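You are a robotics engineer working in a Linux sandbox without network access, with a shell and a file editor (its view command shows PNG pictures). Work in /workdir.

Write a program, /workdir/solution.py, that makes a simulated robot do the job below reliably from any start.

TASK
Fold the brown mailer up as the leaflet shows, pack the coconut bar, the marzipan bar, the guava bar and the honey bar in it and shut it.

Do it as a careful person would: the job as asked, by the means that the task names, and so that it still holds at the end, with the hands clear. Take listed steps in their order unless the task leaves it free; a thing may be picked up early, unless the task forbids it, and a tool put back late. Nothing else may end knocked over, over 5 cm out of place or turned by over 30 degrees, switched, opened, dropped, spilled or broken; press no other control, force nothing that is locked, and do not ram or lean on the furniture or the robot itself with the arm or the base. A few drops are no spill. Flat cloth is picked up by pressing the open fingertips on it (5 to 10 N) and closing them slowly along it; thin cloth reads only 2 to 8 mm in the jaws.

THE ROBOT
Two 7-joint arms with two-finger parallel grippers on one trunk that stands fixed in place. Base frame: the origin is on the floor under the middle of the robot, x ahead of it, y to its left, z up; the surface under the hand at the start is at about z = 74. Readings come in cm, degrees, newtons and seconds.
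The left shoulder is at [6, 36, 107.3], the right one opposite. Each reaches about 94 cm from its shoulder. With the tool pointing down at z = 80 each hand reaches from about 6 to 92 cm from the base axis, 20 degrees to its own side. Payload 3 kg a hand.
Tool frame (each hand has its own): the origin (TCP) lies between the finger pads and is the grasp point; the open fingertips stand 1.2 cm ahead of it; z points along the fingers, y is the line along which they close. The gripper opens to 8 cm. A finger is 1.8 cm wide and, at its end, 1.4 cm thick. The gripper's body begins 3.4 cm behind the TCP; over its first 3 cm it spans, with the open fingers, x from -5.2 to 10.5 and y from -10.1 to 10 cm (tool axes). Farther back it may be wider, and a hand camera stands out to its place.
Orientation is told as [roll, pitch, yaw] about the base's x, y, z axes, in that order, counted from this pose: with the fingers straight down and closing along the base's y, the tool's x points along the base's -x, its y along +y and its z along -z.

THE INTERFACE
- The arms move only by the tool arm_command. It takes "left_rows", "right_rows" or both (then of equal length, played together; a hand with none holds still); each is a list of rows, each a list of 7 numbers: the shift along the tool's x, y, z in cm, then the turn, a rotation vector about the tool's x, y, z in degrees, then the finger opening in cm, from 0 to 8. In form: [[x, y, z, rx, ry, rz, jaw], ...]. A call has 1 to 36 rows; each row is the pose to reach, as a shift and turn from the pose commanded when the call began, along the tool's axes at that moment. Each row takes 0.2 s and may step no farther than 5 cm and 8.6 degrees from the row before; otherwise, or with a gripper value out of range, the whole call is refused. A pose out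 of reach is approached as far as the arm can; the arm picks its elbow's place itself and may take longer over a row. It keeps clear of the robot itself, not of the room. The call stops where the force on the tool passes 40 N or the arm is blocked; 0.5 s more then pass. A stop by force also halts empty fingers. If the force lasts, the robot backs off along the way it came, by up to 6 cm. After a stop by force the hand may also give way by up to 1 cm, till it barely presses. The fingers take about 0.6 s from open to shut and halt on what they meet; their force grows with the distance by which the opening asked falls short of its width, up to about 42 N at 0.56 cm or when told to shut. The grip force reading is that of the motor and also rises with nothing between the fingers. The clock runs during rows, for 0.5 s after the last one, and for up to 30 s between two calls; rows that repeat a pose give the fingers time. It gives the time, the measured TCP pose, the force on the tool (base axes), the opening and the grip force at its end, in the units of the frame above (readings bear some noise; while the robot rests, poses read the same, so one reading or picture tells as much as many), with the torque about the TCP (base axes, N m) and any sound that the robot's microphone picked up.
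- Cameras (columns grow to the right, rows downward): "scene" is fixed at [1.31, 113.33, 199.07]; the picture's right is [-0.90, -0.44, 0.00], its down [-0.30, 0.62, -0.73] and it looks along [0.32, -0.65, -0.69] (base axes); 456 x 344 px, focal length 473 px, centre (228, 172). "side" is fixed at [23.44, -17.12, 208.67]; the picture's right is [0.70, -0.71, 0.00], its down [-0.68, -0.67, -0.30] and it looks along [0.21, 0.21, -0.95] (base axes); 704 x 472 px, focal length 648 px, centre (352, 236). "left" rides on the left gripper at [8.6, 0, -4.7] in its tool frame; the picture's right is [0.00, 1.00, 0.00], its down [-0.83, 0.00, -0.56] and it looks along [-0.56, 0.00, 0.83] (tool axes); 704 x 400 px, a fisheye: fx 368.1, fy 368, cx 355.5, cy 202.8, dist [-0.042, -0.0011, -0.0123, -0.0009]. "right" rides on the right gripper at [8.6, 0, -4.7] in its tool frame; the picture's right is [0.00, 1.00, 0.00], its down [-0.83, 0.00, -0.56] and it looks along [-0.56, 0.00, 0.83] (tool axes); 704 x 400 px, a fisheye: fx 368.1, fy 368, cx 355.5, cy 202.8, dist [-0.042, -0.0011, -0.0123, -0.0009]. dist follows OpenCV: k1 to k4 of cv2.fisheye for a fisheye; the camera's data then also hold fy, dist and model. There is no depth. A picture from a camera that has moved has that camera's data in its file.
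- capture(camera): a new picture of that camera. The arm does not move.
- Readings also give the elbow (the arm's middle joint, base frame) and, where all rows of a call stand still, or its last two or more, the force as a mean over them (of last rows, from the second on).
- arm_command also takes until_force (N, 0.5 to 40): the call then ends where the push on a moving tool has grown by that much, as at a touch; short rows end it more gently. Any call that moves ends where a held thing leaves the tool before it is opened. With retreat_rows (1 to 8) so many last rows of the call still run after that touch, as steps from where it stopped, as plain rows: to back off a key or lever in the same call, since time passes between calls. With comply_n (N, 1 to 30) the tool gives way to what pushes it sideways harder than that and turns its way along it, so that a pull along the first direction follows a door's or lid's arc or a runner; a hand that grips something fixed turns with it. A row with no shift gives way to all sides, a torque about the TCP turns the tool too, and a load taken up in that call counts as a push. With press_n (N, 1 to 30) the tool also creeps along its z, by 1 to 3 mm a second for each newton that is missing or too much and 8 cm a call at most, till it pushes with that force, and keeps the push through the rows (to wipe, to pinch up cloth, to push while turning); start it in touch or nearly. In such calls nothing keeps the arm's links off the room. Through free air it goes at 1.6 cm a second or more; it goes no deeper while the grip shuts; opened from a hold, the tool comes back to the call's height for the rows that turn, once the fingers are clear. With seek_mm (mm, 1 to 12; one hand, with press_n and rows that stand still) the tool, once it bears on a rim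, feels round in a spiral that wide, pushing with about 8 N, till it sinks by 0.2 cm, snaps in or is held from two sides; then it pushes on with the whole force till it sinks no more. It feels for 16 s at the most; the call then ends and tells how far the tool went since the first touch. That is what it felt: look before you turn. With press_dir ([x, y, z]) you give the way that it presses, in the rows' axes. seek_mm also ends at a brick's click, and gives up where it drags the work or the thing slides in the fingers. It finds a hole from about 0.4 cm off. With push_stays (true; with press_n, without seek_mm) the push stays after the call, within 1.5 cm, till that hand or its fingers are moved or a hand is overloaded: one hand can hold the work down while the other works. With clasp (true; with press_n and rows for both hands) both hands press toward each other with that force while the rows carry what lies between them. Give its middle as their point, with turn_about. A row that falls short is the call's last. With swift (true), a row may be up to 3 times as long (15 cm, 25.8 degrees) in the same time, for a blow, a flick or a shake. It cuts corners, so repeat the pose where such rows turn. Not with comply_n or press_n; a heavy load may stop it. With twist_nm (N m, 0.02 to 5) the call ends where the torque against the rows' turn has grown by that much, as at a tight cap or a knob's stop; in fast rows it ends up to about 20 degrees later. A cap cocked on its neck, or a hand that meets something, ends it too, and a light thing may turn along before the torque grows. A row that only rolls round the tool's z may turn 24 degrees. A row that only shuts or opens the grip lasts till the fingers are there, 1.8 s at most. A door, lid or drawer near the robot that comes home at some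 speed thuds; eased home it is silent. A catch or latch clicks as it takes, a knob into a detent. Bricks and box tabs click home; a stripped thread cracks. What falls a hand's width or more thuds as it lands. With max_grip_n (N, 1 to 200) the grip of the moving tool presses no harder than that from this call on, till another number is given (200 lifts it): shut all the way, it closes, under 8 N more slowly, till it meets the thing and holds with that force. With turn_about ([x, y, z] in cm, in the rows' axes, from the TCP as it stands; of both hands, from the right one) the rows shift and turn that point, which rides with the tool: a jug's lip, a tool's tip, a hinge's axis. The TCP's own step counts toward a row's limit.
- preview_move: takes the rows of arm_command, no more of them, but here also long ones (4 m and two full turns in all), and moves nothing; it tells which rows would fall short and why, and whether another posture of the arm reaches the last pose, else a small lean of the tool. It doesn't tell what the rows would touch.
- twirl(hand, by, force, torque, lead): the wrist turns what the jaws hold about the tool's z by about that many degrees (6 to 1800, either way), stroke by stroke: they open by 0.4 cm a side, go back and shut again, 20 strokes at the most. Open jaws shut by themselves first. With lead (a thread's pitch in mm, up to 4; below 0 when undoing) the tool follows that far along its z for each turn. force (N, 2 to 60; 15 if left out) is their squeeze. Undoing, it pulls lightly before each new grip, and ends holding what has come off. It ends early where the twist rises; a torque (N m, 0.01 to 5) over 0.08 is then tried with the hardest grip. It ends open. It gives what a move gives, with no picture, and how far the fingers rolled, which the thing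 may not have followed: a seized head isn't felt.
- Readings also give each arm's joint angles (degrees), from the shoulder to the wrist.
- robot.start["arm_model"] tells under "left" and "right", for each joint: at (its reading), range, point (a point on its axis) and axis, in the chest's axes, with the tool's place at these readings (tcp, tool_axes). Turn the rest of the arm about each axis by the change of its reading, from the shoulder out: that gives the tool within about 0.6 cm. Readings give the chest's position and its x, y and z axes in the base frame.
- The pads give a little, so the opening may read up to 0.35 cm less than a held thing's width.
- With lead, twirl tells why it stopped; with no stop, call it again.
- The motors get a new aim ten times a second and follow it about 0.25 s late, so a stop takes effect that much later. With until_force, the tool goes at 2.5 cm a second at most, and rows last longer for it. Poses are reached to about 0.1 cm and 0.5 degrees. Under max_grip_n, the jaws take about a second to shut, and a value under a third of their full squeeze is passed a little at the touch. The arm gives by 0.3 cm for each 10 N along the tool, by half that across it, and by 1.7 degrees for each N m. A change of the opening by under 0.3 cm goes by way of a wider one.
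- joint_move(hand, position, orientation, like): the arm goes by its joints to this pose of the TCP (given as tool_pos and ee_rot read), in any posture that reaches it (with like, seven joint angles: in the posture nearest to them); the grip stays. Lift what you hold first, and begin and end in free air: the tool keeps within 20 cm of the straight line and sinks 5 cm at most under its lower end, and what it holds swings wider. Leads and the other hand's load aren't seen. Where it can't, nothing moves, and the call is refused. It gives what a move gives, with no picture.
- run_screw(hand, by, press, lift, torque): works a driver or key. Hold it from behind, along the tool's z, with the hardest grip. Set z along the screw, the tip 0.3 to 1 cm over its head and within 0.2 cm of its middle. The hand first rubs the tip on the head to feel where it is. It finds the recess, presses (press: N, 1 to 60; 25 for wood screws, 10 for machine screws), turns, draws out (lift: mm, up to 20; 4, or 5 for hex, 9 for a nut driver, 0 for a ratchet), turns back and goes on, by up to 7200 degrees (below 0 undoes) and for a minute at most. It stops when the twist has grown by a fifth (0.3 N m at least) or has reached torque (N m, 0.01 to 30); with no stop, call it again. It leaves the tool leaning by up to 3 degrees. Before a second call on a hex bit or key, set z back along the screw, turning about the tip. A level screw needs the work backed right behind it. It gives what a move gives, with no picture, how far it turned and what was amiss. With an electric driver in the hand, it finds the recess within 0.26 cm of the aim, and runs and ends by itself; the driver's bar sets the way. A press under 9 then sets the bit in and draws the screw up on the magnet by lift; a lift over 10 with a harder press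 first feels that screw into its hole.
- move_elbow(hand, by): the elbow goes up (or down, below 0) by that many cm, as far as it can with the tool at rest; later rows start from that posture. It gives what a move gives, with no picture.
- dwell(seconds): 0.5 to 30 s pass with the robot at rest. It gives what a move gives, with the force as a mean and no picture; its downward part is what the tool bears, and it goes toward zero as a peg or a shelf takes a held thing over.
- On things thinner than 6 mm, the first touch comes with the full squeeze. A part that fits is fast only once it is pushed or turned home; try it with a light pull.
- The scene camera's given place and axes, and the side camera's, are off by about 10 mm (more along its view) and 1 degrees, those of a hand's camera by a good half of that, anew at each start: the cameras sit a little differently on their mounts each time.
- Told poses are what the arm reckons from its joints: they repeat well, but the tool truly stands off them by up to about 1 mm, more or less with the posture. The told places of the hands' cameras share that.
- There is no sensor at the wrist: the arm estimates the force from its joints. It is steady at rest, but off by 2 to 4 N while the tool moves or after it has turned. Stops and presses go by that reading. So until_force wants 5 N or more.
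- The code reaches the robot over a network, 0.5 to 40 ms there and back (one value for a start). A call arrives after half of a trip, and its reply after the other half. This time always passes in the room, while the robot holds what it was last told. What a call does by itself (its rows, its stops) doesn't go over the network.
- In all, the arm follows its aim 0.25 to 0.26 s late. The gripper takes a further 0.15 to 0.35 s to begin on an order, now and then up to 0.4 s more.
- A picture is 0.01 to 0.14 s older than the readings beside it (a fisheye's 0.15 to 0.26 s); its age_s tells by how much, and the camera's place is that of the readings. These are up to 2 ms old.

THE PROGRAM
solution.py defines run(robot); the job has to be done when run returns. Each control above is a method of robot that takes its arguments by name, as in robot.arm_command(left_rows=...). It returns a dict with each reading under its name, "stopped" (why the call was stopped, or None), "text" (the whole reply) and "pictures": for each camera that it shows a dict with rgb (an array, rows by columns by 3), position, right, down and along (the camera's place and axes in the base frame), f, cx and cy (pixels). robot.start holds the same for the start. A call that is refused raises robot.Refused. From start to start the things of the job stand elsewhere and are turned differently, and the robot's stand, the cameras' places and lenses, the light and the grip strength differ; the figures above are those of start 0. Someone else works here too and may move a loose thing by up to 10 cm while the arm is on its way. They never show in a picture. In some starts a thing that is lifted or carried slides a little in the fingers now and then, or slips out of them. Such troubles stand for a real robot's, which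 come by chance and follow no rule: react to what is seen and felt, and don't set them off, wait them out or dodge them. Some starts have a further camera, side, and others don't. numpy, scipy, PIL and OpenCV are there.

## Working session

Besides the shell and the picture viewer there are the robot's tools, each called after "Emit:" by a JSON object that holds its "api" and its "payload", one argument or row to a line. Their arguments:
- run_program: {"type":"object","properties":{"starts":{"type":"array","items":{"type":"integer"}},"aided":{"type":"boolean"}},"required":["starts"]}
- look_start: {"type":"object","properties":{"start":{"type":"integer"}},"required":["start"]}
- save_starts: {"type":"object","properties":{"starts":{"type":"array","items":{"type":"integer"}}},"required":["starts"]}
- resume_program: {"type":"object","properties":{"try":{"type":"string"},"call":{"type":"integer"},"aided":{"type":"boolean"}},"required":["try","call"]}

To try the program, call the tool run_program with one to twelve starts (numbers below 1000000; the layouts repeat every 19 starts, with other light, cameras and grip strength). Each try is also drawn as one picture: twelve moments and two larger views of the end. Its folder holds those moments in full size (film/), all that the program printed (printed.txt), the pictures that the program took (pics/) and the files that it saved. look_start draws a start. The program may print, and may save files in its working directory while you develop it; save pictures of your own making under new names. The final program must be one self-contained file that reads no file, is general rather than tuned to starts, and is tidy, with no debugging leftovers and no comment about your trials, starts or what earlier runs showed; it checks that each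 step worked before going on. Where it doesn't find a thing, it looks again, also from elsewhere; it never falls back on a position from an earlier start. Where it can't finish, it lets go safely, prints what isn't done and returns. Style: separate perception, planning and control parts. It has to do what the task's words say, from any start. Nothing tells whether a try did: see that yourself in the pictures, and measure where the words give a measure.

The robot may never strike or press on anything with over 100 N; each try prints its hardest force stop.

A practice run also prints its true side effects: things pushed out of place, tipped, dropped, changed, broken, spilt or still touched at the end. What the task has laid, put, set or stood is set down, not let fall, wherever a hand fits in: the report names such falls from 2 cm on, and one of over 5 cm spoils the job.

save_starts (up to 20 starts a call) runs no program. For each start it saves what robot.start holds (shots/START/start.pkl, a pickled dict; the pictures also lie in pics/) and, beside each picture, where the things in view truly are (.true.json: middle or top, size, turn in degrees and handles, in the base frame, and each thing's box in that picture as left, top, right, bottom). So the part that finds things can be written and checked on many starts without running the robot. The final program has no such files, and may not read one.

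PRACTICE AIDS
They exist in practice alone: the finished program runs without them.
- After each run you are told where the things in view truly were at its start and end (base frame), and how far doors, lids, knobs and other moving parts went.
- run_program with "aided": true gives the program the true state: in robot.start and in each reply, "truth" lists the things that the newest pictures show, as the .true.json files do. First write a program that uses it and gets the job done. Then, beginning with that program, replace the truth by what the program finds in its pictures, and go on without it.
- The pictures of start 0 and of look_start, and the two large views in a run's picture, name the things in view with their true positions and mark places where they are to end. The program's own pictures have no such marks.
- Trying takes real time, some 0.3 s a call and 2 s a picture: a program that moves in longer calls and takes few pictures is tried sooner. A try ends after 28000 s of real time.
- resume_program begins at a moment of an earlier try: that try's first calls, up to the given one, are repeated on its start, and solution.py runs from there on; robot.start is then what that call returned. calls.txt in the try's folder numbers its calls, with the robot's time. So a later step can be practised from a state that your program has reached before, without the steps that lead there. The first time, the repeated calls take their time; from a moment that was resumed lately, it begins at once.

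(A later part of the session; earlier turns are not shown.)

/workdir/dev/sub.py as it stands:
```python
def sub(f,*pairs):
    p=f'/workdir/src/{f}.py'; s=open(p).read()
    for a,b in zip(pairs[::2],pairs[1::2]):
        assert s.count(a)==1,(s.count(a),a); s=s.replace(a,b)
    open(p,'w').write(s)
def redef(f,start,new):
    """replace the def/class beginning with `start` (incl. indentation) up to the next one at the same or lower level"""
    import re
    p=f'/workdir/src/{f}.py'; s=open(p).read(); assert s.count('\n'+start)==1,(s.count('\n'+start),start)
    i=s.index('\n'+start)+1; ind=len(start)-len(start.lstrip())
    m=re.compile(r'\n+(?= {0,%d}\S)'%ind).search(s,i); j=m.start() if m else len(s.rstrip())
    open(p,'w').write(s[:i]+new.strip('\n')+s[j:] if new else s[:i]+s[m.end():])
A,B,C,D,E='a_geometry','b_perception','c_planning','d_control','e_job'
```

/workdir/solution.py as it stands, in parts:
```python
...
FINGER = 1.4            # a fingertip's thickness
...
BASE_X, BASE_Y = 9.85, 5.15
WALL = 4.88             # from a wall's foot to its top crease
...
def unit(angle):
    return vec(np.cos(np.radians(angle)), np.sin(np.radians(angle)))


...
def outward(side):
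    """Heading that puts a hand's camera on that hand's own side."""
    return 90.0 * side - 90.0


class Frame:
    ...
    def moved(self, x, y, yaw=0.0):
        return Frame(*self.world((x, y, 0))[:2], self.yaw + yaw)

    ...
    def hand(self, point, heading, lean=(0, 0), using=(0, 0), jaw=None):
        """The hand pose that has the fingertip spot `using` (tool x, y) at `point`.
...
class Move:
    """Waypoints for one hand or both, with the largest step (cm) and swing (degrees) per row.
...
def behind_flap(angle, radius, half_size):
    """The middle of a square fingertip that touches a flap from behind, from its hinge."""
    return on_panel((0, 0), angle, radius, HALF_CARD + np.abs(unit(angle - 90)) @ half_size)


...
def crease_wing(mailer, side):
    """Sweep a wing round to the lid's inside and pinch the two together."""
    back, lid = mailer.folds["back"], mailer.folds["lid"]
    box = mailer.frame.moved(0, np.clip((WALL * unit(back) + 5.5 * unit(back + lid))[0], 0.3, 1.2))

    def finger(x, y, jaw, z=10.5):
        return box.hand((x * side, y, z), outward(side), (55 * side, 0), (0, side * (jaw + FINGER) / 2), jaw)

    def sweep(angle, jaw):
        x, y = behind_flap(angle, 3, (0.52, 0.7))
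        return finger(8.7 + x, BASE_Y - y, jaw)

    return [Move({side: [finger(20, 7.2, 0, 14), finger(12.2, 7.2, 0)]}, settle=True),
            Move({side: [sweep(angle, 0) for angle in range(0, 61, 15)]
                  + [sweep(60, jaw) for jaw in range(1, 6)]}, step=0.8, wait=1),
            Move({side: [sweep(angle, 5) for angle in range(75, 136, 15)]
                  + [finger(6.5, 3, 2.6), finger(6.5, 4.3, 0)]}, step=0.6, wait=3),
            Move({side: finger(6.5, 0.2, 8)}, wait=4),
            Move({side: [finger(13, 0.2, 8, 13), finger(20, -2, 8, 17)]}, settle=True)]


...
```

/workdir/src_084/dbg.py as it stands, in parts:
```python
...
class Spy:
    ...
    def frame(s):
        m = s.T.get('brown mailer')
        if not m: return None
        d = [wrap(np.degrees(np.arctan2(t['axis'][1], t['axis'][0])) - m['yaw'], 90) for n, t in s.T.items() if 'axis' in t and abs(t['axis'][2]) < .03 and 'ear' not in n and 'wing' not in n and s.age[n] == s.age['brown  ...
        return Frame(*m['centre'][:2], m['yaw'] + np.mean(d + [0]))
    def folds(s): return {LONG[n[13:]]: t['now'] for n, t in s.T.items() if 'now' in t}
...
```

View /workdir/dev/in084.png

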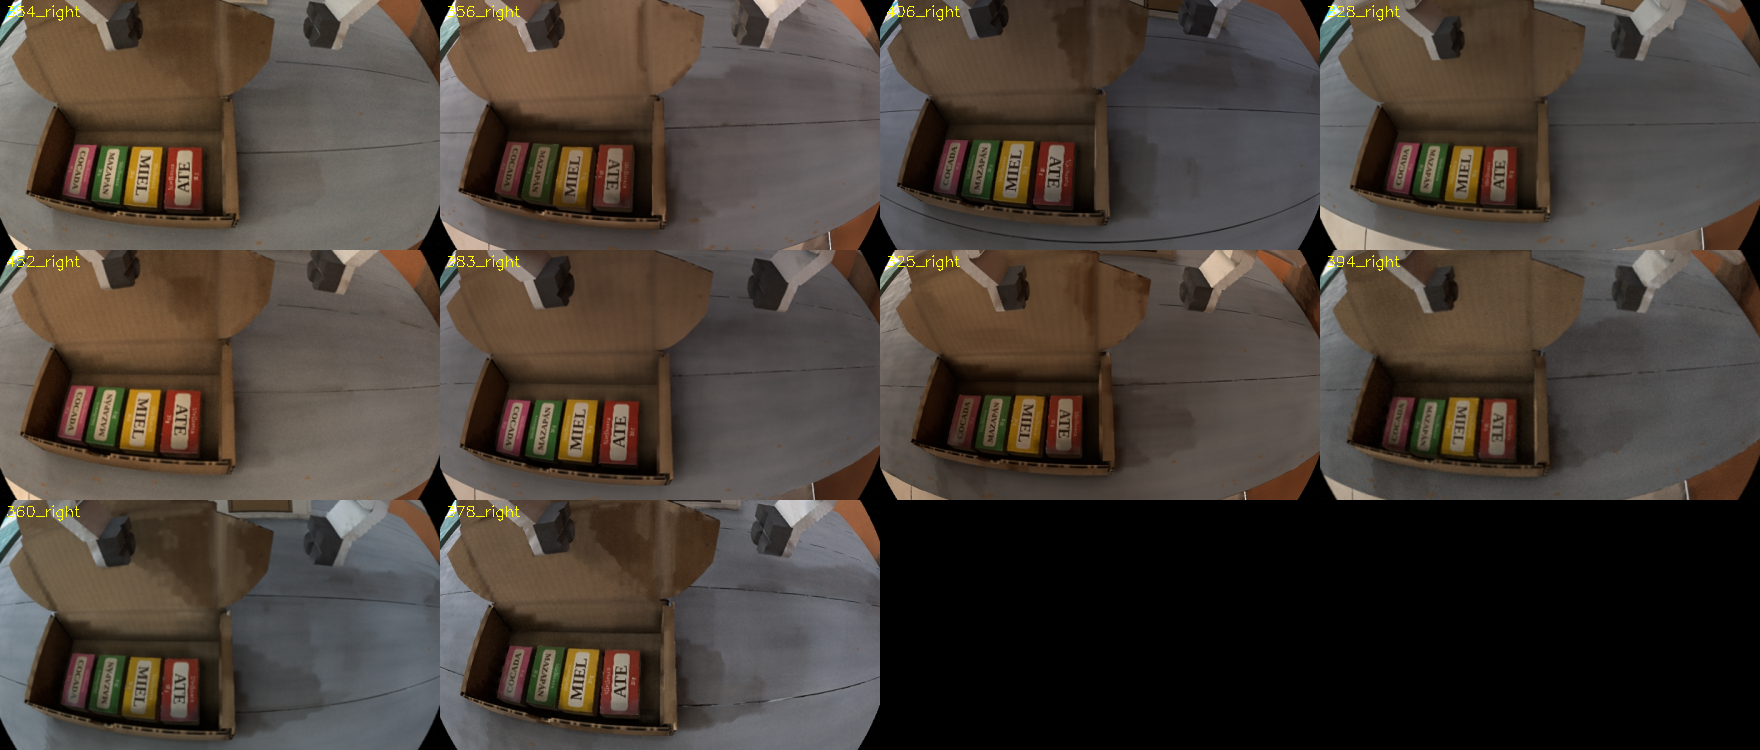

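View /workdir/runs/084_start1048/film.png

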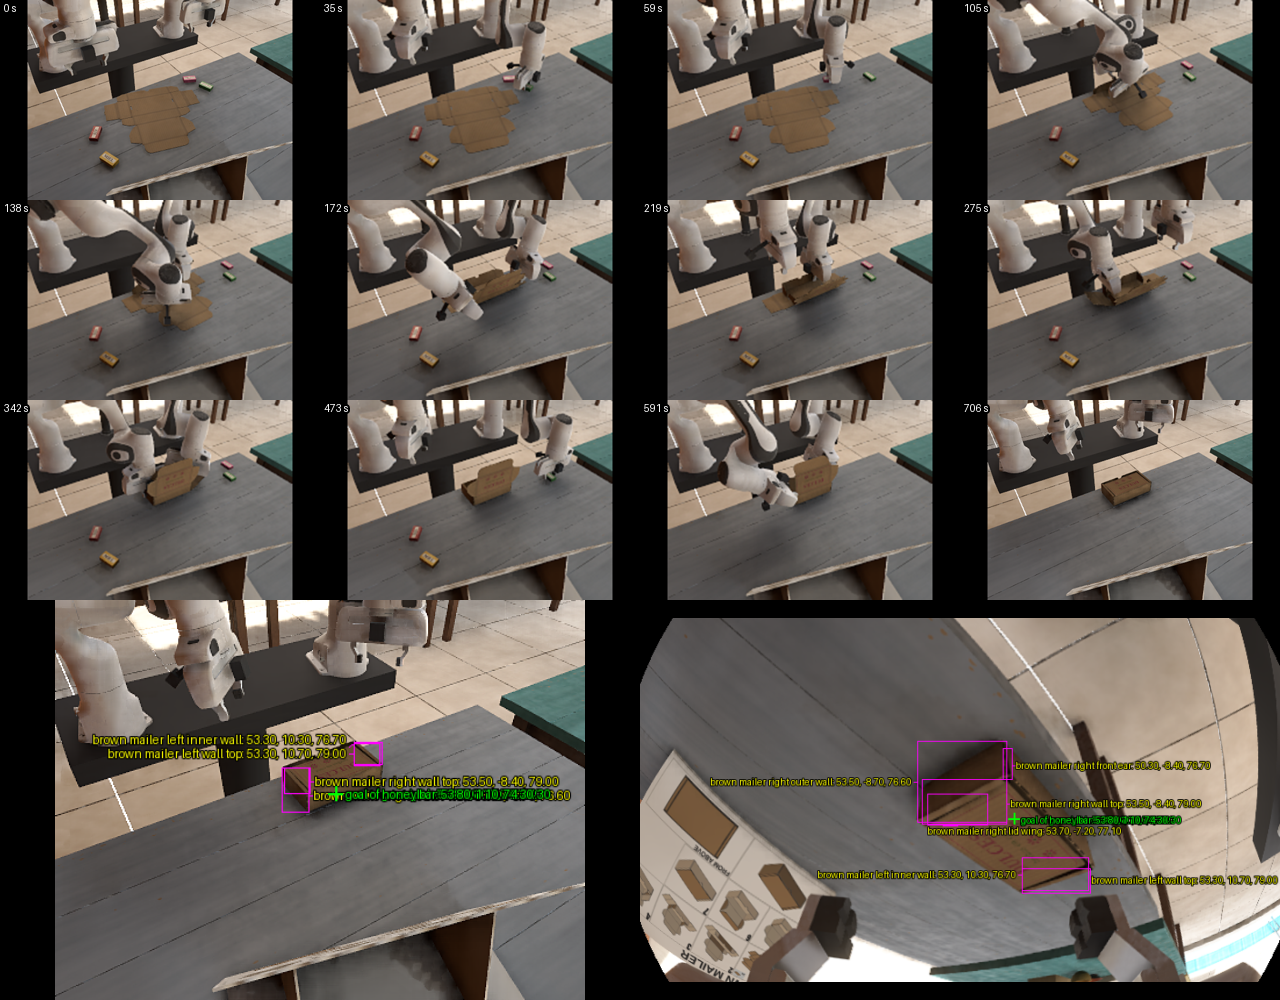

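```bash
cd /workdir; cat dev/build.py; sed -n 1,200p src/dbg.py | cut -c1-170; grep "^==" runs/083_start239/log.txt | tail -6; ls runs/083_start239
```

```text
# usage: build.py [final] [last=N] [strict=1] [lenient=1] [state=path]
import sys,pickle
o=dict(a.split('=') for a in sys.argv[1:] if '=' in a)
s=''.join(open(f'/workdir/src/{f}.py').read() for f in('a_geometry','b_perception','c_planning','d_control','e_job'))
if 'final' not in sys.argv:
    st=open(o['state'],'rb').read() if 'state' in o else None
    if st: print('resume at step, call',pickle.loads(st)[:2])
    s+=open('/workdir/src/dbg.py').read()+f"\nLAST={o.get('last',99)}\nSTRICT={o.get('strict',0)}\nLENIENT={o.get('lenient',0)}\nSTATE={st!r}\n"
open('/workdir/solution.py','w').write(s); compile(s,'s','exec')


# ---- development only ----
import builtins, pickle, os, sys, traceback, time
def print(*a, **k):
    with open('log.txt', 'a') as f: builtins.print(*a, file=f, **k)
np.set_printoptions(precision=1, suppress=True, linewidth=200)
LONG = {'front wall': 'front', 'back wall': 'back', 'lid': 'lid', 'tuck flap': 'tuck'}
for s_ in SIDES:
    for a_, b_ in (('front ear', 'front ear'), ('back ear', 'back ear'), ('outer wall', 'outer'), ('wall top', 'top'), ('inner wall', 'inner'), ('lid wing', 'wing')):
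        LONG[HAND[s_] + ' ' + a_] = (b_, s_)
def short(n): return n[0].upper() if isinstance(n, str) else HAND[n[1]][0] + ''.join(w[0] for w in n[0].split())
def fmt(a): return '[' + ','.join(f'{x:.1f}' for x in a) + ']'
class Spy:
    def __init__(s, robot):
        s.r = robot; s.start = robot.start; s.Refused = robot.Refused; s.n = 0; s.T = {}; s.age = {}; s.see(robot.start)
    def see(s, r):
        for t in r.get('truth') or []: s.T[t['name']] = t; s.age[t['name']] = s.n
        return r
    def capture(s, **k): s.n += 1; return s.see(s.r.capture(**k))
    def __getattr__(s, name):
        def call(**k):
            s.n += 1; r = s.see(getattr(s.r, name)(**k))
            odd = [l.split(' (the readings')[0].split('; the commanded')[0][:130] for l in r['text'].split('\n') if not l.startswith(('clock', 'left_', 'right_', 'chest',
            if odd: print('  !!', s.n, odd)
            with open('joints.txt', 'a') as f: builtins.print(s.n, name, *[h + fmt(r[h + '_tool_pos']) + fmt(r[h + '_ee_rot']) + fmt(r[h + '_joint angles']) for h in ('le
            return r
        return call
    def frame(s):
        m = s.T.get('brown mailer')
        if not m: return None
        d = [wrap(np.degrees(np.arctan2(t['axis'][1], t['axis'][0])) - m['yaw'], 90) for n, t in s.T.items() if 'axis' in t and abs(t['axis'][2]) < .03 and 'ear' not in n
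        return Frame(*m['centre'][:2], m['yaw'] + np.mean(d + [0]))
    def folds(s): return {LONG[n[13:]]: t['now'] for n, t in s.T.items() if 'now' in t}
def rel(a, b): return fmt([*a.local(b.origin)[:2], wrap(b.yaw - a.yaw)])
class Stop(Exception): pass
def run(robot):
    global require, track_mailer
    spy = Spy(robot); job = Job(spy); arms = job.arms; first = 0
    if STATE:
        first, spy.n, d, aim = pickle.loads(STATE); arms.aim.update({s: Pose(*p) for s, p in aim.items()})
        job.table = Frame(*d['table']); job.mailer = Mailer(Frame(*d['box']), d['folds'])
        job.bars = {n: Bar(Frame(*f), z, 0, 0) for n, (f, z) in d['bars'].items()}
        for s, (m, g) in d['cams'].items(): job.cameras[s].mount, job.cameras[s].grey = m, g
        job.releases = {s: [Move({h: [Pose(*p) for p in ps] for h, ps in m['paths'].items()}, m['step'], m['swing'], m['wait'], m['settle'], **m['options']) for m in ms] 
    f3 = lambda f: (*f.xy, f.yaw)
    def save(i):
        if job.table: pickle.dump((i, spy.n, dict(table=f3(job.table), box=f3(job.box), folds=job.mailer.folds, bars={n: (f3(b.frame), b.size) for n, b in job.bars.items(
            rel={s: [{**vars(m), 'paths': {h: list(map(tuple, ps)) for h, ps in m.paths.items()}} for m in ms] for s, ms in job.releases.items()}), {s: tuple(p) for s, p 
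    do0 = arms.do; last = {}
    def do(*moves):
        for i, m in enumerate(moves):
            try: ok = do0(m)
            finally:
                if job.mailer:
                    F = spy.frame(); fo = spy.folds(); ch = ' '.join(f'{short(k)}={v:.0f}' for k, v in fo.items() if abs(v - last.get(k, 0)) > 1.5); last.update({k: v for
                    print(f'    .{spy.n}/{i}', *[f"{HAND[s][0]}{np.round(arms.force(s) @ job.box.axes).astype(int).tolist()}j{arms.width(s):.2f}".replace(' ', '') for s i
            if not ok: return False
        return True
    arms.do = do
    tm0 = track_mailer
    def track_mailer(views, mailer, changed):
        t = time.process_time(); M, q = tm0(views, mailer, changed); F = spy.frame(); fo = spy.folds()
        pickle.dump(([({**v.picture, 'rgb': cv2.imencode('.png', v.picture['rgb'])[1]}, v.camera.mount, v.camera.grey, np.packbits(v.usable)) for v in views], f3(mailer.f
        print(f'  look {spy.n} q={q:.2f} {time.process_time()-t:.0f}s moved', rel(mailer.frame, M.frame), 'err ' + rel(F, M.frame) if F else '', *[f'{short(k)}={v:.0f}' +
        return M, q
    if LENIENT:
        def require(c, o):
            if not c: print('  FAILED CHECK', o)
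    try:
        for i, (title, step) in list(enumerate(job.steps()))[first:LAST + 1]:
            save(i); print(f'== {i} {title} call {spy.n} t={arms.reading["clock"]:.0f}')
            if STRICT and 'room' not in title and 'pack' not in title: step()
            elif not job.attempt(title, step): print('GAVE UP'); break
            if i == 0: print('  table', fmt(f3(job.table)), 'box', fmt(f3(job.box)))
            if 'pack' in title and spy.frame(): print('  bars', *[n[0] + fmt([*spy.frame().local(t['centre']), wrap(t['yaw'] - spy.frame().yaw - 90, 180)]) for n, t in sp
        else: save(i + 1); print('== end call', spy.n, 't', arms.reading['clock'])
    except Exception as e:
        print('TROUBLE ' + str(e)[:90] if isinstance(e, Trouble) else ''.join(l for l in traceback.format_exc().splitlines(1) if '^^' not in l)[-600:]); spy.capture(camer
    print('  folds', *[f'{short(k)}={v:.0f}' for k, v in spy.folds().items() if abs(v) > 1.5])
== 14 pack the honey bar call 274 t=526
== 15 fold the tuck flap call 293 t=561
== 16 fold the right wing call 307 t=586
== 17 fold the left wing call 314 t=604
== 18 shut the lid call 329 t=638
== end call 358 t 694.4
calls.txt
film
film.png
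joints.txt
log.txt
look038.pkl
look048.pkl
look060.pkl
look070.pkl
look083.pkl
look089.pkl
look099.pkl
look110.pkl
look120.pkl
look129.pkl
look145.pkl
look155.pkl
look157.pkl
look165.pkl
look189.pkl
look195.pkl
look223.pkl
look241.pkl
look259.pkl
look278.pkl
look296.pkl
look307.pkl
look314.pkl
look329.pkl
look335.pkl
look351.pkl
look358.pkl
pics
printed.txt
solution.py
state1.pkl
state10.pkl
state11.pkl
state12.pkl
state13.pkl
state14.pkl
state15.pkl
state16.pkl
state17.pkl
state18.pkl
state19.pkl
state2.pkl
state3.pkl
state4.pkl
state5.pkl
state6.pkl
state7.pkl
state8.pkl
state9.pkl
```

```bash
cd /workdir && for s in 232 233 234 235 236 237 238 239; do echo "# $s"; sed -n '/== 16/,/== 18/p' runs/083_start$s/log.txt | grep -E "^    \..*[rl]w=" | sed -E 's/ \[[-0-9.,]+\]//; s/ +/ /g' | tr '\n' '|' | cut -c1-520; echo; done
```

```text
# 232
 .436/1 l[-2,1,5]j0.28 r[3,-3,0]j4.95 z0.1 F=90 rw=39| .437/2 l[-2,2,4]j0.28 r[4,-4,2]j0.53 rw=172 L=5| .438/0 l[-1,2,4]j0.28 r[1,-3,1]j8.00 rw=93 L=-0| .451/1 l[-2,3,-3]j4.97 r[3,-3,10]j0.26 z0.1 lw=40| .452/2 l[-1,1,-3]j0.56 r[4,-3,11]j0.27 lw=172 L=4 T=35| .453/0 l[1,3,-3]j7.99 r[3,-2,6]j0.27 lw=94 L=0|

# 233
 .347/1 l[2,-2,5]j0.29 r[1,0,-2]j5.02 z0.1 rw=50| .348/2 l[1,0,5]j0.29 r[1,-2,-3]j0.55 z0.1 rw=172 L=4| .349/0 l[2,1,3]j0.29 r[-2,-1,-1]j7.95 z0.1 rw=97 L=-0| .362/1 l[1,0,-3]j4.93 r[-1,-2,7]j0.29 z0.1 B=90 lw=28| .363/2 l[1,-3,2]j0.52 r[2,-2,6]j0.29 T=36 L=5 lw=172| .364/0 l[3,0,-1]j8.00 r[2,-2,6]j0.29 L=1 lw=93|

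# 234
 .315/1 l[1,1,24]j0.30 r[2,-3,-1]j4.96 z0.1 rw=55| .316/2 l[0,1,25]j0.30 r[2,0,0]j0.81 z0.1 L=4 rw=170| .317/0 l[0,1,24]j0.30 r[0,-1,0]j7.99 z0.1 L=1 rw=99| .330/1 l[-1,1,-1]j4.96 r[3,-3,12]j0.30 lw=51| .331/2 l[0,4,0]j0.55 r[5,-4,13]j0.30 lw=172 L=5 T=37| .332/0 l[2,1,-2]j7.99 r[3,-4,11]j0.30 lw=101 L=0|

# 235
 .407/1 l[-2,2,3]j0.29 r[0,1,-3]j5.04 rw=46| .408/2 l[-3,1,4]j0.29 r[0,-1,0]j0.61 L=5 rw=172| .409/0 l[-2,2,3]j0.29 r[-2,-1,0]j7.99 L=1 rw=101| .422/1 l[-2,2,-5]j5.00 r[-1,0,6]j0.29 z0.1 lw=38| .423/2 l[-3,3,-4]j0.65 r[0,1,6]j0.29 lw=172 T=34 L=5| .424/0 l[-1,3,-4]j7.99 r[0,1,6]j0.29 lw=101 L=0|

# 236
 .332/1 l[0,-5,6]j0.27 r[3,0,1]j5.02 z0.1 rw=44| .333/2 l[0,-4,8]j0.27 r[2,-1,1]j0.65 z0.1 rw=172 L=4| .334/0 l[2,-3,5]j0.27 r[1,0,1]j8.02 rw=101 L=0| .348/1 l[0,-3,0]j4.98 r[7,-6,32]j0.27 lw=49 F=85| .349/2 l[3,-4,5]j0.61 r[7,-6,38]j0.27 lw=172 L=4 T=35| .351/0 l[3,-2,1]j8.02 r[3,-2,34]j0.27 lw=92 L=-1|

# 237
 .414/1 l[-2,1,5]j0.29 r[4,2,1]j5.01 z0.1 rw=48| .415/2 l[-3,1,5]j0.29 r[4,5,0]j0.64 rw=172 L=5| .416/0 l[-2,1,5]j0.29 r[1,4,1]j7.96 rw=101 L=0| .429/1 l[-3,4,-2]j4.97 r[5,2,11]j0.29 z0.1 lw=49| .430/2 l[-4,4,-2]j0.64 r[7,3,8]j0.29 L=5 T=36 lw=172| .431/0 l[-2,3,-1]j8.00 r[6,4,7]j0.29 L=-1 lw=101|

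# 238
 .396/1 l[0,4,4]j0.26 r[2,0,3]j4.97 rw=47| .397/2 l[0,4,3]j0.26 r[3,0,3]j0.60 rw=172 L=5| .398/0 l[-1,4,3]j0.26 r[0,0,2]j7.98 rw=101 L=1| .411/1 l[-2,5,-2]j4.97 r[1,-5,31]j0.26 z0.1 lw=48| .412/2 l[1,2,0]j0.52 r[2,-5,31]j0.26 lw=172 L=5 T=34| .413/0 l[0,4,-3]j8.01 r[0,-3,27]j0.26 z0.1 lw=95 L=-0|

# 239
 .309/1 l[1,-2,9]j0.27 r[6,2,-2]j4.96 rw=46| .310/2 l[0,-1,8]j0.27 r[4,1,-1]j0.48 z0.1 rw=172 L=5| .311/0 l[1,-1,8]j0.27 r[2,3,-1]j7.98 z0.1 rw=94 L=0| .324/1 l[-1,-1,4]j5.02 r[4,2,3]j0.25 z0.1 lw=42| .325/2 l[0,-1,4]j0.63 r[6,0,8]j0.25 lw=172 L=3 T=36| .326/0 l[2,0,4]j8.00 r[6,2,6]j0.25 lw=101 L=0|
```

```bash
cd /workdir && cat > dev/wexp.py <<'E'

def crease_wing(mailer, side):
    back, lid = mailer.folds["back"], mailer.folds["lid"]
    box = mailer.frame.moved(0, np.clip((WALL * unit(back) + 5.5 * unit(back + lid))[0], 0.3, 1.2))
    def finger(x, y, jaw, z=10.5):
        return box.hand((x * side, y, z), outward(side), (55 * side, 0), (0, side * (jaw + FINGER) / 2), jaw)
    def sweep(angle, jaw):
        x, y = behind_flap(angle, 3, (0.52, 0.7))
        return finger(8.7 + x, BASE_Y - y, jaw)
    return [Move({side: [finger(20, 7.2, 0, 14), finger(12.2, 7.2, 0)]}, settle=True),
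            Move({side: [sweep(0, 0), sweep(50, 5)]}, step=0.8, wait=3),
            Move({side: [sweep(angle, 5) for angle in range(60, 136, 15)]
                  + [finger(6.5, 3, 2.6), finger(6.5, 4.3, 0)]}, step=0.6, wait=3),
            *[Move({side: finger(6.5, 4.3 - j / 2, j)}, wait=1) for j in (1, 2, 3, 4, 5, 6, 7)],
            Move({side: finger(6.5, 0.2, 8)}, wait=4),
            Move({side: [finger(13, 0.2, 8, 13), finger(20, -2, 8, 17)]}, settle=True)]
E
python3 dev/build.py last=17 state=runs/083_start239/state16.pkl && cat dev/wexp.py >> solution.py
```

```text
resume at step, call (16, 307)
```

Emit:
{"api": "resume_program", "payload": {
  "try": "083_start239",
  "call": 307,
  "aided": true
}}

```text
start 239: the program ran to its end; ended at 649 s after 36 calls; force stops 0; side effects: parcel front is still touched; parcel mazapan was dropped, not set down; parcel ate was dropped, not set down; marzipan bar was let fall 6 cm into its place; guava bar was let fall 5 cm into its place; picture: runs/085_start239/film.png
truly, at the start (base frame, cm): brown mailer middle [44.6, -1.1, 74.1], turned -79.0 degrees; coconut bar middle [41.9, 29.4, 74.8], turned 19.0 degrees; brown mailer inside top [45.0, -1.0, 74.3], turned -79.0 degrees; marzipan bar middle [51.6, 22.3, 74.8], turned 94.0 degrees; guava bar middle [47.1, -39.5, 74.8], turned -54.0 degrees; honey bar middle [61.6, -23.1, 74.8], turned 65.0 degrees; brown mailer left back ear middle [49.7, 11.9, 74.1], turned to 0.0 degrees (shut 90.0, open 0.0); brown mailer left inner wall middle [41.1, 16.4, 74.1], turned to 0.0 degrees (shut 90.0, open 0.0); brown mailer left wall top middle [41.7, 13.7, 74.1], turned to 0.0 degrees (shut 90.0, open 0.0); brown mailer right inner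 wall middle [48.1, -18.5, 74.1], turned to 0.0 degrees (shut 90.0, open 0.0); brown mailer left lid wing middle [57.4, 12.1, 74.1], turned to 0.0 degrees (shut 90.0, open 0.0); brown mailer left outer wall middle [42.2, 11.0, 74.1], turned to -0.0 degrees (shut 90.0, open 0.0); brown mailer right back ear middle [54.2, -11.1, 74.1], turned to 0.0 degrees (shut 90.0, open 0.0); brown mailer right lid wing middle [61.5, -8.4, 74.1], turned to 0.0 degrees (shut 90.0, open 0.0); brown mailer right wall top middle [47.5, -15.9, 74.1], turned to 0.0 degrees (shut 90.0, open 0.0); brown mailer right outer wall middle [47.0, -13.1, 74.1], turned to -0.0 degrees (shut 90.0, open 0.0)
truly, at the end (base frame, cm): brown mailer middle [46.6, -0.2, 74.1], turned -91.0 degrees; coconut bar middle [46.1, 5.4, 75.1], turned -2.0 degrees; brown mailer inside top [47.0, -0.3, 74.3], turned -91.0 degrees; marzipan bar middle [45.7, 0.1, 75.1], turned 178.0 degrees; guava bar middle [45.6, -4.3, 75.1], turned 178.0 degrees; honey bar middle [45.9, 0.1, 76.8], turned -1.0 degrees; brown mailer front wall middle [41.2, -0.1, 76.6], turned to 84.1 degrees (shut 90.0, open 0.0); brown mailer right front ear middle [43.2, -9.7, 76.7], turned to 89.3 degrees (shut 90.0, open 0.0); brown mailer right inner wall middle [46.4, -9.4, 76.7], turned to 87.0 degrees (shut 90.0, open 0.0); brown mailer right wall top middle [46.4, -9.8, 79.0], turned to 92.1 degrees (shut 90.0, open 0.0); brown mailer right outer wall middle [46.4, -10.1, 76.6], turned to 89.3 degrees (shut 90.0, open 0.0); brown mailer right back ear middle [49.6, -9.8, 76.7], turned to 89.3 degrees (shut 90.0, open 0.0); brown mailer back wall middle [52.0, -0.4, 76.6], turned to 84.2 degrees (shut 90.0, open 0.0); brown mailer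 right lid wing middle [51.0, -8.9, 84.3], turned to 93.9 degrees (shut 90.0, open 0.0); brown mailer left front ear middle [43.7, 9.3, 76.7], turned to 89.3 degrees (shut 90.0, open 0.0); brown mailer lid middle [52.9, -0.4, 84.0], turned to -1.1 degrees (shut 90.0, open 0.0)
truly, parts that move: brown mailer left back ear turns from 90 (shut) to 0 (open) degrees: 0 at the start, -2.9 to 157.5 on the way, 89.3 at the end; brown mailer left inner wall turns from 90 (shut) to 0 (open) degrees: 0 at the start, 0 to 109.9 on the way, 88.1 at the end; brown mailer left wall top turns from 90 (shut) to 0 (open) degrees: 0 at the start, -0.6 to 98.3 on the way, 90.8 at the end; brown mailer right inner wall turns from 90 (shut) to 0 (open) degrees: 0 at the start, 0 to 108.7 on the way, 87 at the end; brown mailer left lid wing turns from 90 (shut) to 0 (open) degrees: 0 at the start, 0 to 172 on the way, 94.9 at the end; brown mailer left outer wall turns from 90 (shut) to 0 (open) degrees: -0 at the start, -0.1 to 90.5 on the way, 89.4 at the end; brown mailer right back ear turns from 90 (shut) to 0 (open) degrees: 0 at the start, -1.4 to 155.8 on the way, 89.3 at the end; brown mailer right lid wing turns from 90 (shut) to 0 (open) degrees: 0 at the start, 0 to 172 on the way, 93.9 at the end
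```

```bash
cd /workdir && d=$(ls -d runs/* | tail -1); echo $d; sed -E 's/ \[[-0-9.,]+\]//; s/ +/ /g' $d/log.txt | cut -c1-100
```

```text
runs/085_start239
== 16 fold the right wing call 307 t=586
 .308/0 l[3,0,8]j0.27 r[3,1,-2]j0.00 z0.1 lfe=89 li=88 lt=91 lo=89 F=89 lbe=89 B=86 rfe=89 rbe=89 rt
 .309/1 l[1,-3,9]j0.27 r[6,4,-2]j5.00 z0.1 rw=20
 .310/2 l[1,-2,8]j0.27 r[5,1,-2]j0.48 z0.1 L=5 rw=172
 .311/0 l[1,0,6]j0.27 r[3,1,0]j1.03 z0.1 L=2 rw=164
 .312/1 l[2,1,6]j0.27 r[2,1,-1]j2.04 z0.1 L=-1 rw=146
 .313/2 l[1,-1,7]j0.27 r[3,2,-1]j3.04 z0.1 rw=140
 .314/3 l[2,0,8]j0.27 r[2,1,-1]j4.05 z0.1 rw=134
 .315/4 l[2,-2,8]j0.27 r[2,1,-1]j4.96 z0.1 rw=129
 .316/5 l[2,-1,7]j0.27 r[1,1,-2]j5.96 z0.1 rw=119
 .317/6 l[2,-2,9]j0.27 r[2,2,-3]j6.97 z0.1 rw=94
 .318/7 l[2,-1,7]j0.27 r[2,3,-3]j7.98 
 .319/8 l[3,-1,6]j0.27 r[3,2,-3]j7.98 z0.1 B=84
 .320/0 l[2,-2,9]j0.27 r[3,2,-2]j7.98 z0.1 
 look 321 q=0.79 1s moved err [-0.0,-0.0,-0.5] rw=95(94)
== 17 fold the left wing call 321 t=611
 .322/0 l[2,0,3]j2.98 r[2,0,-2]j7.98 
 .323/1 l[4,-1,4]j2.98 r[2,2,-3]j7.98 
 .324/0 l[3,0,3]j2.98 r[3,1,-4]j3.46 ri=87
 .327/0 l[3,0,4]j2.98 r[4,1,-3]j3.46 
 .328/0 l[3,0,4]j2.98 r[4,1,-3]j0.25 z0.1 F=85
 .329/0 l[3,0,4]j2.98 r[4,0,7]j0.25 
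 .330/0 l[1,0,4]j0.00 r[7,-1,8]j0.25 
 .331/1 l[-1,2,4]j4.94 r[6,-1,4]j0.25 z0.1 lw=17
 .332/2 l[1,-2,7]j0.53 r[7,1,8]j0.25 lw=172 L=4 T=37
 .333/0 l[0,0,4]j1.03 r[7,1,5]j0.25 z0.1 lw=164 L=2
 .334/1 l[1,-1,4]j2.04 r[5,2,3]j0.25 lw=148 L=-1
 .335/2 l[1,-2,4]j3.04 r[7,1,4]j0.25 lw=141
 .336/3 l[1,-1,3]j4.05 r[5,2,2]j0.25 lw=135
 .337/4 l[2,0,4]j4.96 r[8,1,9]j0.25 lw=130
 .338/5 l[2,-1,3]j5.96 r[6,2,8]j0.25 lw=121
 .339/6 l[2,0,3]j6.97 r[6,1,9]j0.25 lw=96
 .340/7 l[1,-1,4]j7.98 r[6,1,7]j0.25 
 .341/8 l[1,0,4]j7.98 r[5,2,2]j0.25 
 .342/0 l[1,0,2]j7.98 r[5,0,7]j0.25 
 look 343 q=0.88 1s moved err [0.1,0.0,-0.3] lw=95(95)
== end call 343 t 648.6
 folds lfe=89 li=88 lt=91 lo=89 F=84 lbe=89 B=84 lw=95 rfe=89 rw=94 rbe=89 rt=92 ro=89 ri=87 T=37
```

```bash
cd /workdir && python3 - <<'E'
exec(open('dev/sub.py').read())
sub(C,'''            Move({side: [sweep(angle, 0) for angle in range(0, 61, 15)]
                  + [sweep(60, jaw) for jaw in range(1, 6)]}, step=0.8, wait=1),
            Move({side: [sweep(angle, 5) for angle in range(75, 136, 15)]''','''            Move({side: [sweep(0, 0), sweep(50, 5)]}, step=0.8, wait=3),
            Move({side: [sweep(angle, 5) for angle in range(60, 136, 15)]''',
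'"""Sweep a wing round to the lid\'s inside and pinch the two together."""','"""Start a wing off by opening the jaws behind it, sweep it round and pinch it to the lid\'s inside."""')
E
python3 dev/build.py final && cp solution.py dev/final_086.py && diff dev/final_084.py solution.py
```

```text
1145c1145
<     """Sweep a wing round to the lid's inside and pinch the two together."""
---
>     """Start a wing off by opening the jaws behind it, sweep it round and pinch it to the lid's inside."""
1157,1159c1157,1158
<             Move({side: [sweep(angle, 0) for angle in range(0, 61, 15)]
<                   + [sweep(60, jaw) for jaw in range(1, 6)]}, step=0.8, wait=1),
<             Move({side: [sweep(angle, 5) for angle in range(75, 136, 15)]
---
>             Move({side: [sweep(0, 0), sweep(50, 5)]}, step=0.8, wait=3),
>             Move({side: [sweep(angle, 5) for angle in range(60, 136, 15)]
```

Emit:
{"api": "run_program", "payload": {
  "starts": [1055,1056,1057,1058,1059,1060,1061,1062,1063,1064,1065,1066]
}}

```text
start 1055: the program ran to its end; ended at 799 s after 437 calls; force stops 3, the hardest at 40 N; side effects: none; picture: runs/086_start1055/film.png
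truly, at the start (base frame, cm): brown mailer middle [57.2, 4.3, 74.1], turned 108.0 degrees; coconut bar middle [49.8, 42.6, 74.8], turned 175.0 degrees; brown mailer inside top [56.8, 4.2, 74.3], turned 108.0 degrees; marzipan bar middle [38.1, 21.3, 74.8], turned -152.0 degrees; guava bar middle [46.7, -21.7, 74.8], turned -134.0 degrees; honey bar middle [46.1, -34.7, 74.8], turned 118.0 degrees; brown mailer left inner wall middle [62.6, -12.6, 74.1], turned to 0.0 degrees (shut 90.0, open 0.0); brown mailer left back ear middle [53.7, -9.1, 74.1], turned to 0.0 degrees (shut 90.0, open 0.0); brown mailer left wall top middle [61.8, -10.1, 74.1], turned to 0.0 degrees (shut 90.0, open 0.0); brown mailer right inner wall middle [51.8, 21.3, 74.1], turned to 0.0 degrees (shut 90.0, open 0.0); brown mailer left lid wing middle [46.0, -10.3, 74.1], turned to 0.0 degrees (shut 90.0, open 0.0); brown mailer left outer wall middle [61.0, -7.4, 74.1], turned to -0.0 degrees (shut 90.0, open 0.0); brown mailer right wall top middle [52.6, 18.7, 74.1], turned to 0.0 degrees (shut 90.0, open 0.0); brown mailer right front ear middle [60.7, 17.7, 74.1], turned to -0.0 degrees (shut 90.0, open 0.0); brown mailer right outer wall middle [53.4, 16.0, 74.1], turned to -0.0 degrees (shut 90.0, open 0.0); brown mailer left front ear middle [67.9, -4.6, 74.1], turned to -0.0 degrees (shut 90.0, open 0.0)
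truly, at the end (base frame, cm): brown mailer middle [45.7, -0.1, 74.1], turned -92.0 degrees; coconut bar middle [45.0, 5.5, 75.1], turned 178.0 degrees; brown mailer inside top [46.1, -0.1, 74.3], turned -92.0 degrees; marzipan bar middle [44.9, 1.6, 75.1], turned 179.0 degrees; guava bar middle [44.7, -5.9, 75.1], turned 178.0 degrees; honey bar middle [44.6, -2.1, 75.1], turned -2.0 degrees; brown mailer left wall top middle [46.0, 9.4, 79.0], turned to 91.0 degrees (shut 90.0, open 0.0); brown mailer right wall top middle [45.4, -9.6, 79.0], turned to 91.9 degrees (shut 90.0, open 0.0); brown mailer left front ear middle [42.8, 9.5, 76.7], turned to 89.4 degrees (shut 90.0, open 0.0); brown mailer right front ear middle [42.2, -9.5, 76.7], turned to 89.4 degrees (shut 90.0, open 0.0); brown mailer left outer wall middle [46.0, 9.7, 76.6], turned to 89.4 degrees (shut 90.0, open 0.0); brown mailer right outer wall middle [45.4, -10.0, 76.6], turned to 89.4 degrees (shut 90.0, open 0.0); brown mailer left lid wing middle [46.2, 8.5, 77.1], turned to 93.8 degrees (shut 90.0, open 0.0); brown mailer left inner wall middle [46.0, 9.0, 76.7], turned to 88.2 degrees (shut 90.0, open 0.0); brown mailer right inner wall middle [45.4, -9.3, 76.7], turned to 87.2 degrees (shut 90.0, open 0.0); brown mailer right lid wing middle [45.7, -8.5, 77.1], turned to 100.8 degrees (shut 90.0, open 0.0)
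truly, parts that move: brown mailer left inner wall turns from 90 (shut) to 0 (open) degrees: 0 at the start, 0 to 99.7 on the way, 88.2 at the end; brown mailer left back ear turns from 90 (shut) to 0 (open) degrees: 0 at the start, -2.5 to 154.6 on the way, 89.4 at the end; brown mailer left wall top turns from 90 (shut) to 0 (open) degrees: 0 at the start, -0.6 to 98.5 on the way, 91 at the end; brown mailer right inner wall turns from 90 (shut) to 0 (open) degrees: 0 at the start, 0 to 99.5 on the way, 87.2 at the end; brown mailer left lid wing turns from 90 (shut) to 0 (open) degrees: 0 at the start, 0 to 172 on the way, 93.8 at the end; brown mailer left outer wall turns from 90 (shut) to 0 (open) degrees: -0 at the start, -0.1 to 90.5 on the way, 89.4 at the end; brown mailer right wall top turns from 90 (shut) to 0 (open) degrees: 0 at the start, 0 to 98.5 on the way, 91.9 at the end; brown mailer right front ear turns from 90 (shut) to 0 (open) degrees: -0 at the start, -0 to 165.3 on the way, 89.4 at the end
The honey bar slipped from the fingers.
Could not pack the honey bar: the bar is not in the box
Done: the four bars are in the shut mailer.

start 1056: the program ran to its end; ended at 680 s after 360 calls; force stops 2, the hardest at 40 N; side effects: none; picture: runs/086_start1056/film.png
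truly, at the start (base frame, cm): brown mailer middle [44.6, -1.1, 74.1], turned -79.0 degrees; coconut bar middle [41.9, 29.4, 74.8], turned 19.0 degrees; brown mailer inside top [45.0, -1.0, 74.3], turned -79.0 degrees; marzipan bar middle [51.6, 22.3, 74.8], turned 94.0 degrees; guava bar middle [47.1, -39.5, 74.8], turned -54.0 degrees; honey bar middle [61.6, -23.1, 74.8], turned 65.0 degrees; brown mailer right inner wall middle [48.1, -18.5, 74.1], turned to 0.0 degrees (shut 90.0, open 0.0); brown mailer right wall top middle [47.5, -15.9, 74.1], turned to 0.0 degrees (shut 90.0, open 0.0); brown mailer right back ear middle [54.2, -11.1, 74.1], turned to 0.0 degrees (shut 90.0, open 0.0); brown mailer left inner wall middle [41.1, 16.4, 74.1], turned to 0.0 degrees (shut 90.0, open 0.0); brown mailer right outer wall middle [47.0, -13.1, 74.1], turned to -0.0 degrees (shut 90.0, open 0.0); brown mailer left back ear middle [49.7, 11.9, 74.1], turned to 0.0 degrees (shut 90.0, open 0.0); brown mailer left wall top middle [41.7, 13.7, 74.1], turned to 0.0 degrees (shut 90.0, open 0.0); brown mailer left outer wall middle [42.2, 11.0, 74.1], turned to -0.0 degrees (shut 90.0, open 0.0); brown mailer right lid wing middle [61.5, -8.4, 74.1], turned to 0.0 degrees (shut 90.0, open 0.0); brown mailer left lid wing middle [57.4, 12.1, 74.1], turned to 0.0 degrees (shut 90.0, open 0.0)
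truly, at the end (base frame, cm): brown mailer middle [46.6, 0.4, 74.1], turned -88.0 degrees; coconut bar middle [45.6, 6.0, 75.1], turned 2.0 degrees; brown mailer inside top [47.0, 0.4, 74.3], turned -88.0 degrees; marzipan bar middle [45.9, 2.2, 75.1], turned -178.0 degrees; guava bar middle [45.9, -5.4, 75.1], turned -177.0 degrees; honey bar middle [46.0, -1.7, 75.1], turned 1.0 degrees; brown mailer right wall top middle [46.9, -9.2, 79.0], turned to 92.5 degrees (shut 90.0, open 0.0); brown mailer left wall top middle [46.2, 9.9, 79.0], turned to 90.9 degrees (shut 90.0, open 0.0); brown mailer right front ear middle [43.7, -9.3, 76.7], turned to 89.4 degrees (shut 90.0, open 0.0); brown mailer left front ear middle [43.0, 9.7, 76.7], turned to 89.4 degrees (shut 90.0, open 0.0); brown mailer right outer wall middle [46.9, -9.5, 76.6], turned to 89.4 degrees (shut 90.0, open 0.0); brown mailer left outer wall middle [46.2, 10.2, 76.6], turned to 89.4 degrees (shut 90.0, open 0.0); brown mailer right lid wing middle [47.0, -8.2, 77.1], turned to 93.2 degrees (shut 90.0, open 0.0); brown mailer right inner wall middle [46.9, -8.8, 76.7], turned to 86.7 degrees (shut 90.0, open 0.0); brown mailer left lid wing middle [46.4, 8.9, 77.1], turned to 93.4 degrees (shut 90.0, open 0.0); brown mailer left inner wall middle [46.2, 9.5, 76.7], turned to 88.2 degrees (shut 90.0, open 0.0)
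truly, parts that move: brown mailer right inner wall turns from 90 (shut) to 0 (open) degrees: 0 at the start, 0 to 110.1 on the way, 86.7 at the end; brown mailer right wall top turns from 90 (shut) to 0 (open) degrees: 0 at the start, 0 to 98.3 on the way, 92.5 at the end; brown mailer right back ear turns from 90 (shut) to 0 (open) degrees: 0 at the start, -1.4 to 154.2 on the way, 89.4 at the end; brown mailer left inner wall turns from 90 (shut) to 0 (open) degrees: 0 at the start, 0 to 109.2 on the way, 88.2 at the end; brown mailer right outer wall turns from 90 (shut) to 0 (open) degrees: -0 at the start, -0 to 90.5 on the way, 89.4 at the end; brown mailer left back ear turns from 90 (shut) to 0 (open) degrees: 0 at the start, -2.5 to 156 on the way, 89.4 at the end; brown mailer left wall top turns from 90 (shut) to 0 (open) degrees: 0 at the start, -0.5 to 97.8 on the way, 90.9 at the end; brown mailer left outer wall turns from 90 (shut) to 0 (open) degrees: -0 at the start, -0 to 89.9 on the way, 89.4 at the end
Could not raise the back wall: the arm was stopped: stopped in row 11 (right hand): the force on the tool passed its limit at 40 N (the readings are from after the stop); the commanded pose is now the measured one
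Done: the four bars are in the shut mailer.

start 1057: the program ran to its end; ended at 696 s after 363 calls; force stops 0; side effects: none; picture: runs/086_start1057/film.png
truly, at the start (base frame, cm): brown mailer middle [41.6, 1.6, 74.1], turned -72.0 degrees; coconut bar middle [41.4, 32.1, 74.8], turned -51.0 degrees; brown mailer inside top [42.0, 1.8, 74.3], turned -72.0 degrees; marzipan bar middle [46.3, 24.1, 74.8], turned 15.0 degrees; guava bar middle [32.7, -29.9, 74.8], turned -153.0 degrees; honey bar middle [55.9, -33.8, 74.8], turned -10.0 degrees; brown mailer right inner wall middle [46.9, -15.3, 74.1], turned to 0.0 degrees (shut 90.0, open 0.0); brown mailer left lid wing middle [52.9, 16.2, 74.1], turned to 0.0 degrees (shut 90.0, open 0.0); brown mailer right wall top middle [46.1, -12.8, 74.1], turned to 0.0 degrees (shut 90.0, open 0.0); leaflet middle [78.3, 10.0, 87.3], turned -85.0 degrees; brown mailer right outer wall middle [45.3, -10.1, 74.1], turned to -0.0 degrees (shut 90.0, open 0.0); brown mailer left back ear middle [45.2, 15.0, 74.1], turned to 0.0 degrees (shut 90.0, open 0.0); brown mailer right front ear middle [38.0, -11.8, 74.1], turned to -0.0 degrees (shut 90.0, open 0.0); brown mailer right back ear middle [52.2, -7.3, 74.1], turned to 0.0 degrees (shut 90.0, open 0.0); brown mailer tuck flap middle [62.7, 8.3, 74.1], turned to -0.0 degrees (shut 90.0, open 0.0); brown mailer lid middle [55.9, 6.2, 74.1], turned to -0.0 degrees (shut 90.0, open 0.0)
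truly, at the end (base frame, cm): brown mailer middle [47.6, 0.2, 74.1], turned -90.0 degrees; coconut bar middle [46.6, 4.1, 75.1], turned 0.0 degrees; brown mailer inside top [48.0, 0.2, 74.3], turned -90.0 degrees; marzipan bar middle [46.6, -5.6, 75.1], turned -1.0 degrees; guava bar middle [46.8, -1.7, 75.1], turned 179.0 degrees; honey bar middle [46.0, -1.7, 76.8], turned 0.0 degrees; brown mailer right wall top middle [47.6, -9.3, 79.1], turned to 90.4 degrees (shut 90.0, open 0.0); brown mailer left wall top middle [47.6, 9.8, 79.1], turned to 88.8 degrees (shut 90.0, open 0.0); brown mailer right front ear middle [44.4, -9.3, 76.7], turned to 89.4 degrees (shut 90.0, open 0.0); brown mailer left front ear middle [44.4, 9.8, 76.7], turned to 89.4 degrees (shut 90.0, open 0.0); brown mailer right outer wall middle [47.6, -9.6, 76.6], turned to 89.4 degrees (shut 90.0, open 0.0); brown mailer left outer wall middle [47.6, 10.1, 76.6], turned to 89.4 degrees (shut 90.0, open 0.0); brown mailer right lid wing middle [47.8, -8.3, 77.1], turned to 93.7 degrees (shut 90.0, open 0.0); brown mailer right inner wall middle [47.6, -8.9, 76.7], turned to 88.7 degrees (shut 90.0, open 0.0); brown mailer left lid wing middle [47.8, 8.9, 77.1], turned to 92.6 degrees (shut 90.0, open 0.0); brown mailer left inner wall middle [47.6, 9.4, 76.7], turned to 90.4 degrees (shut 90.0, open 0.0)
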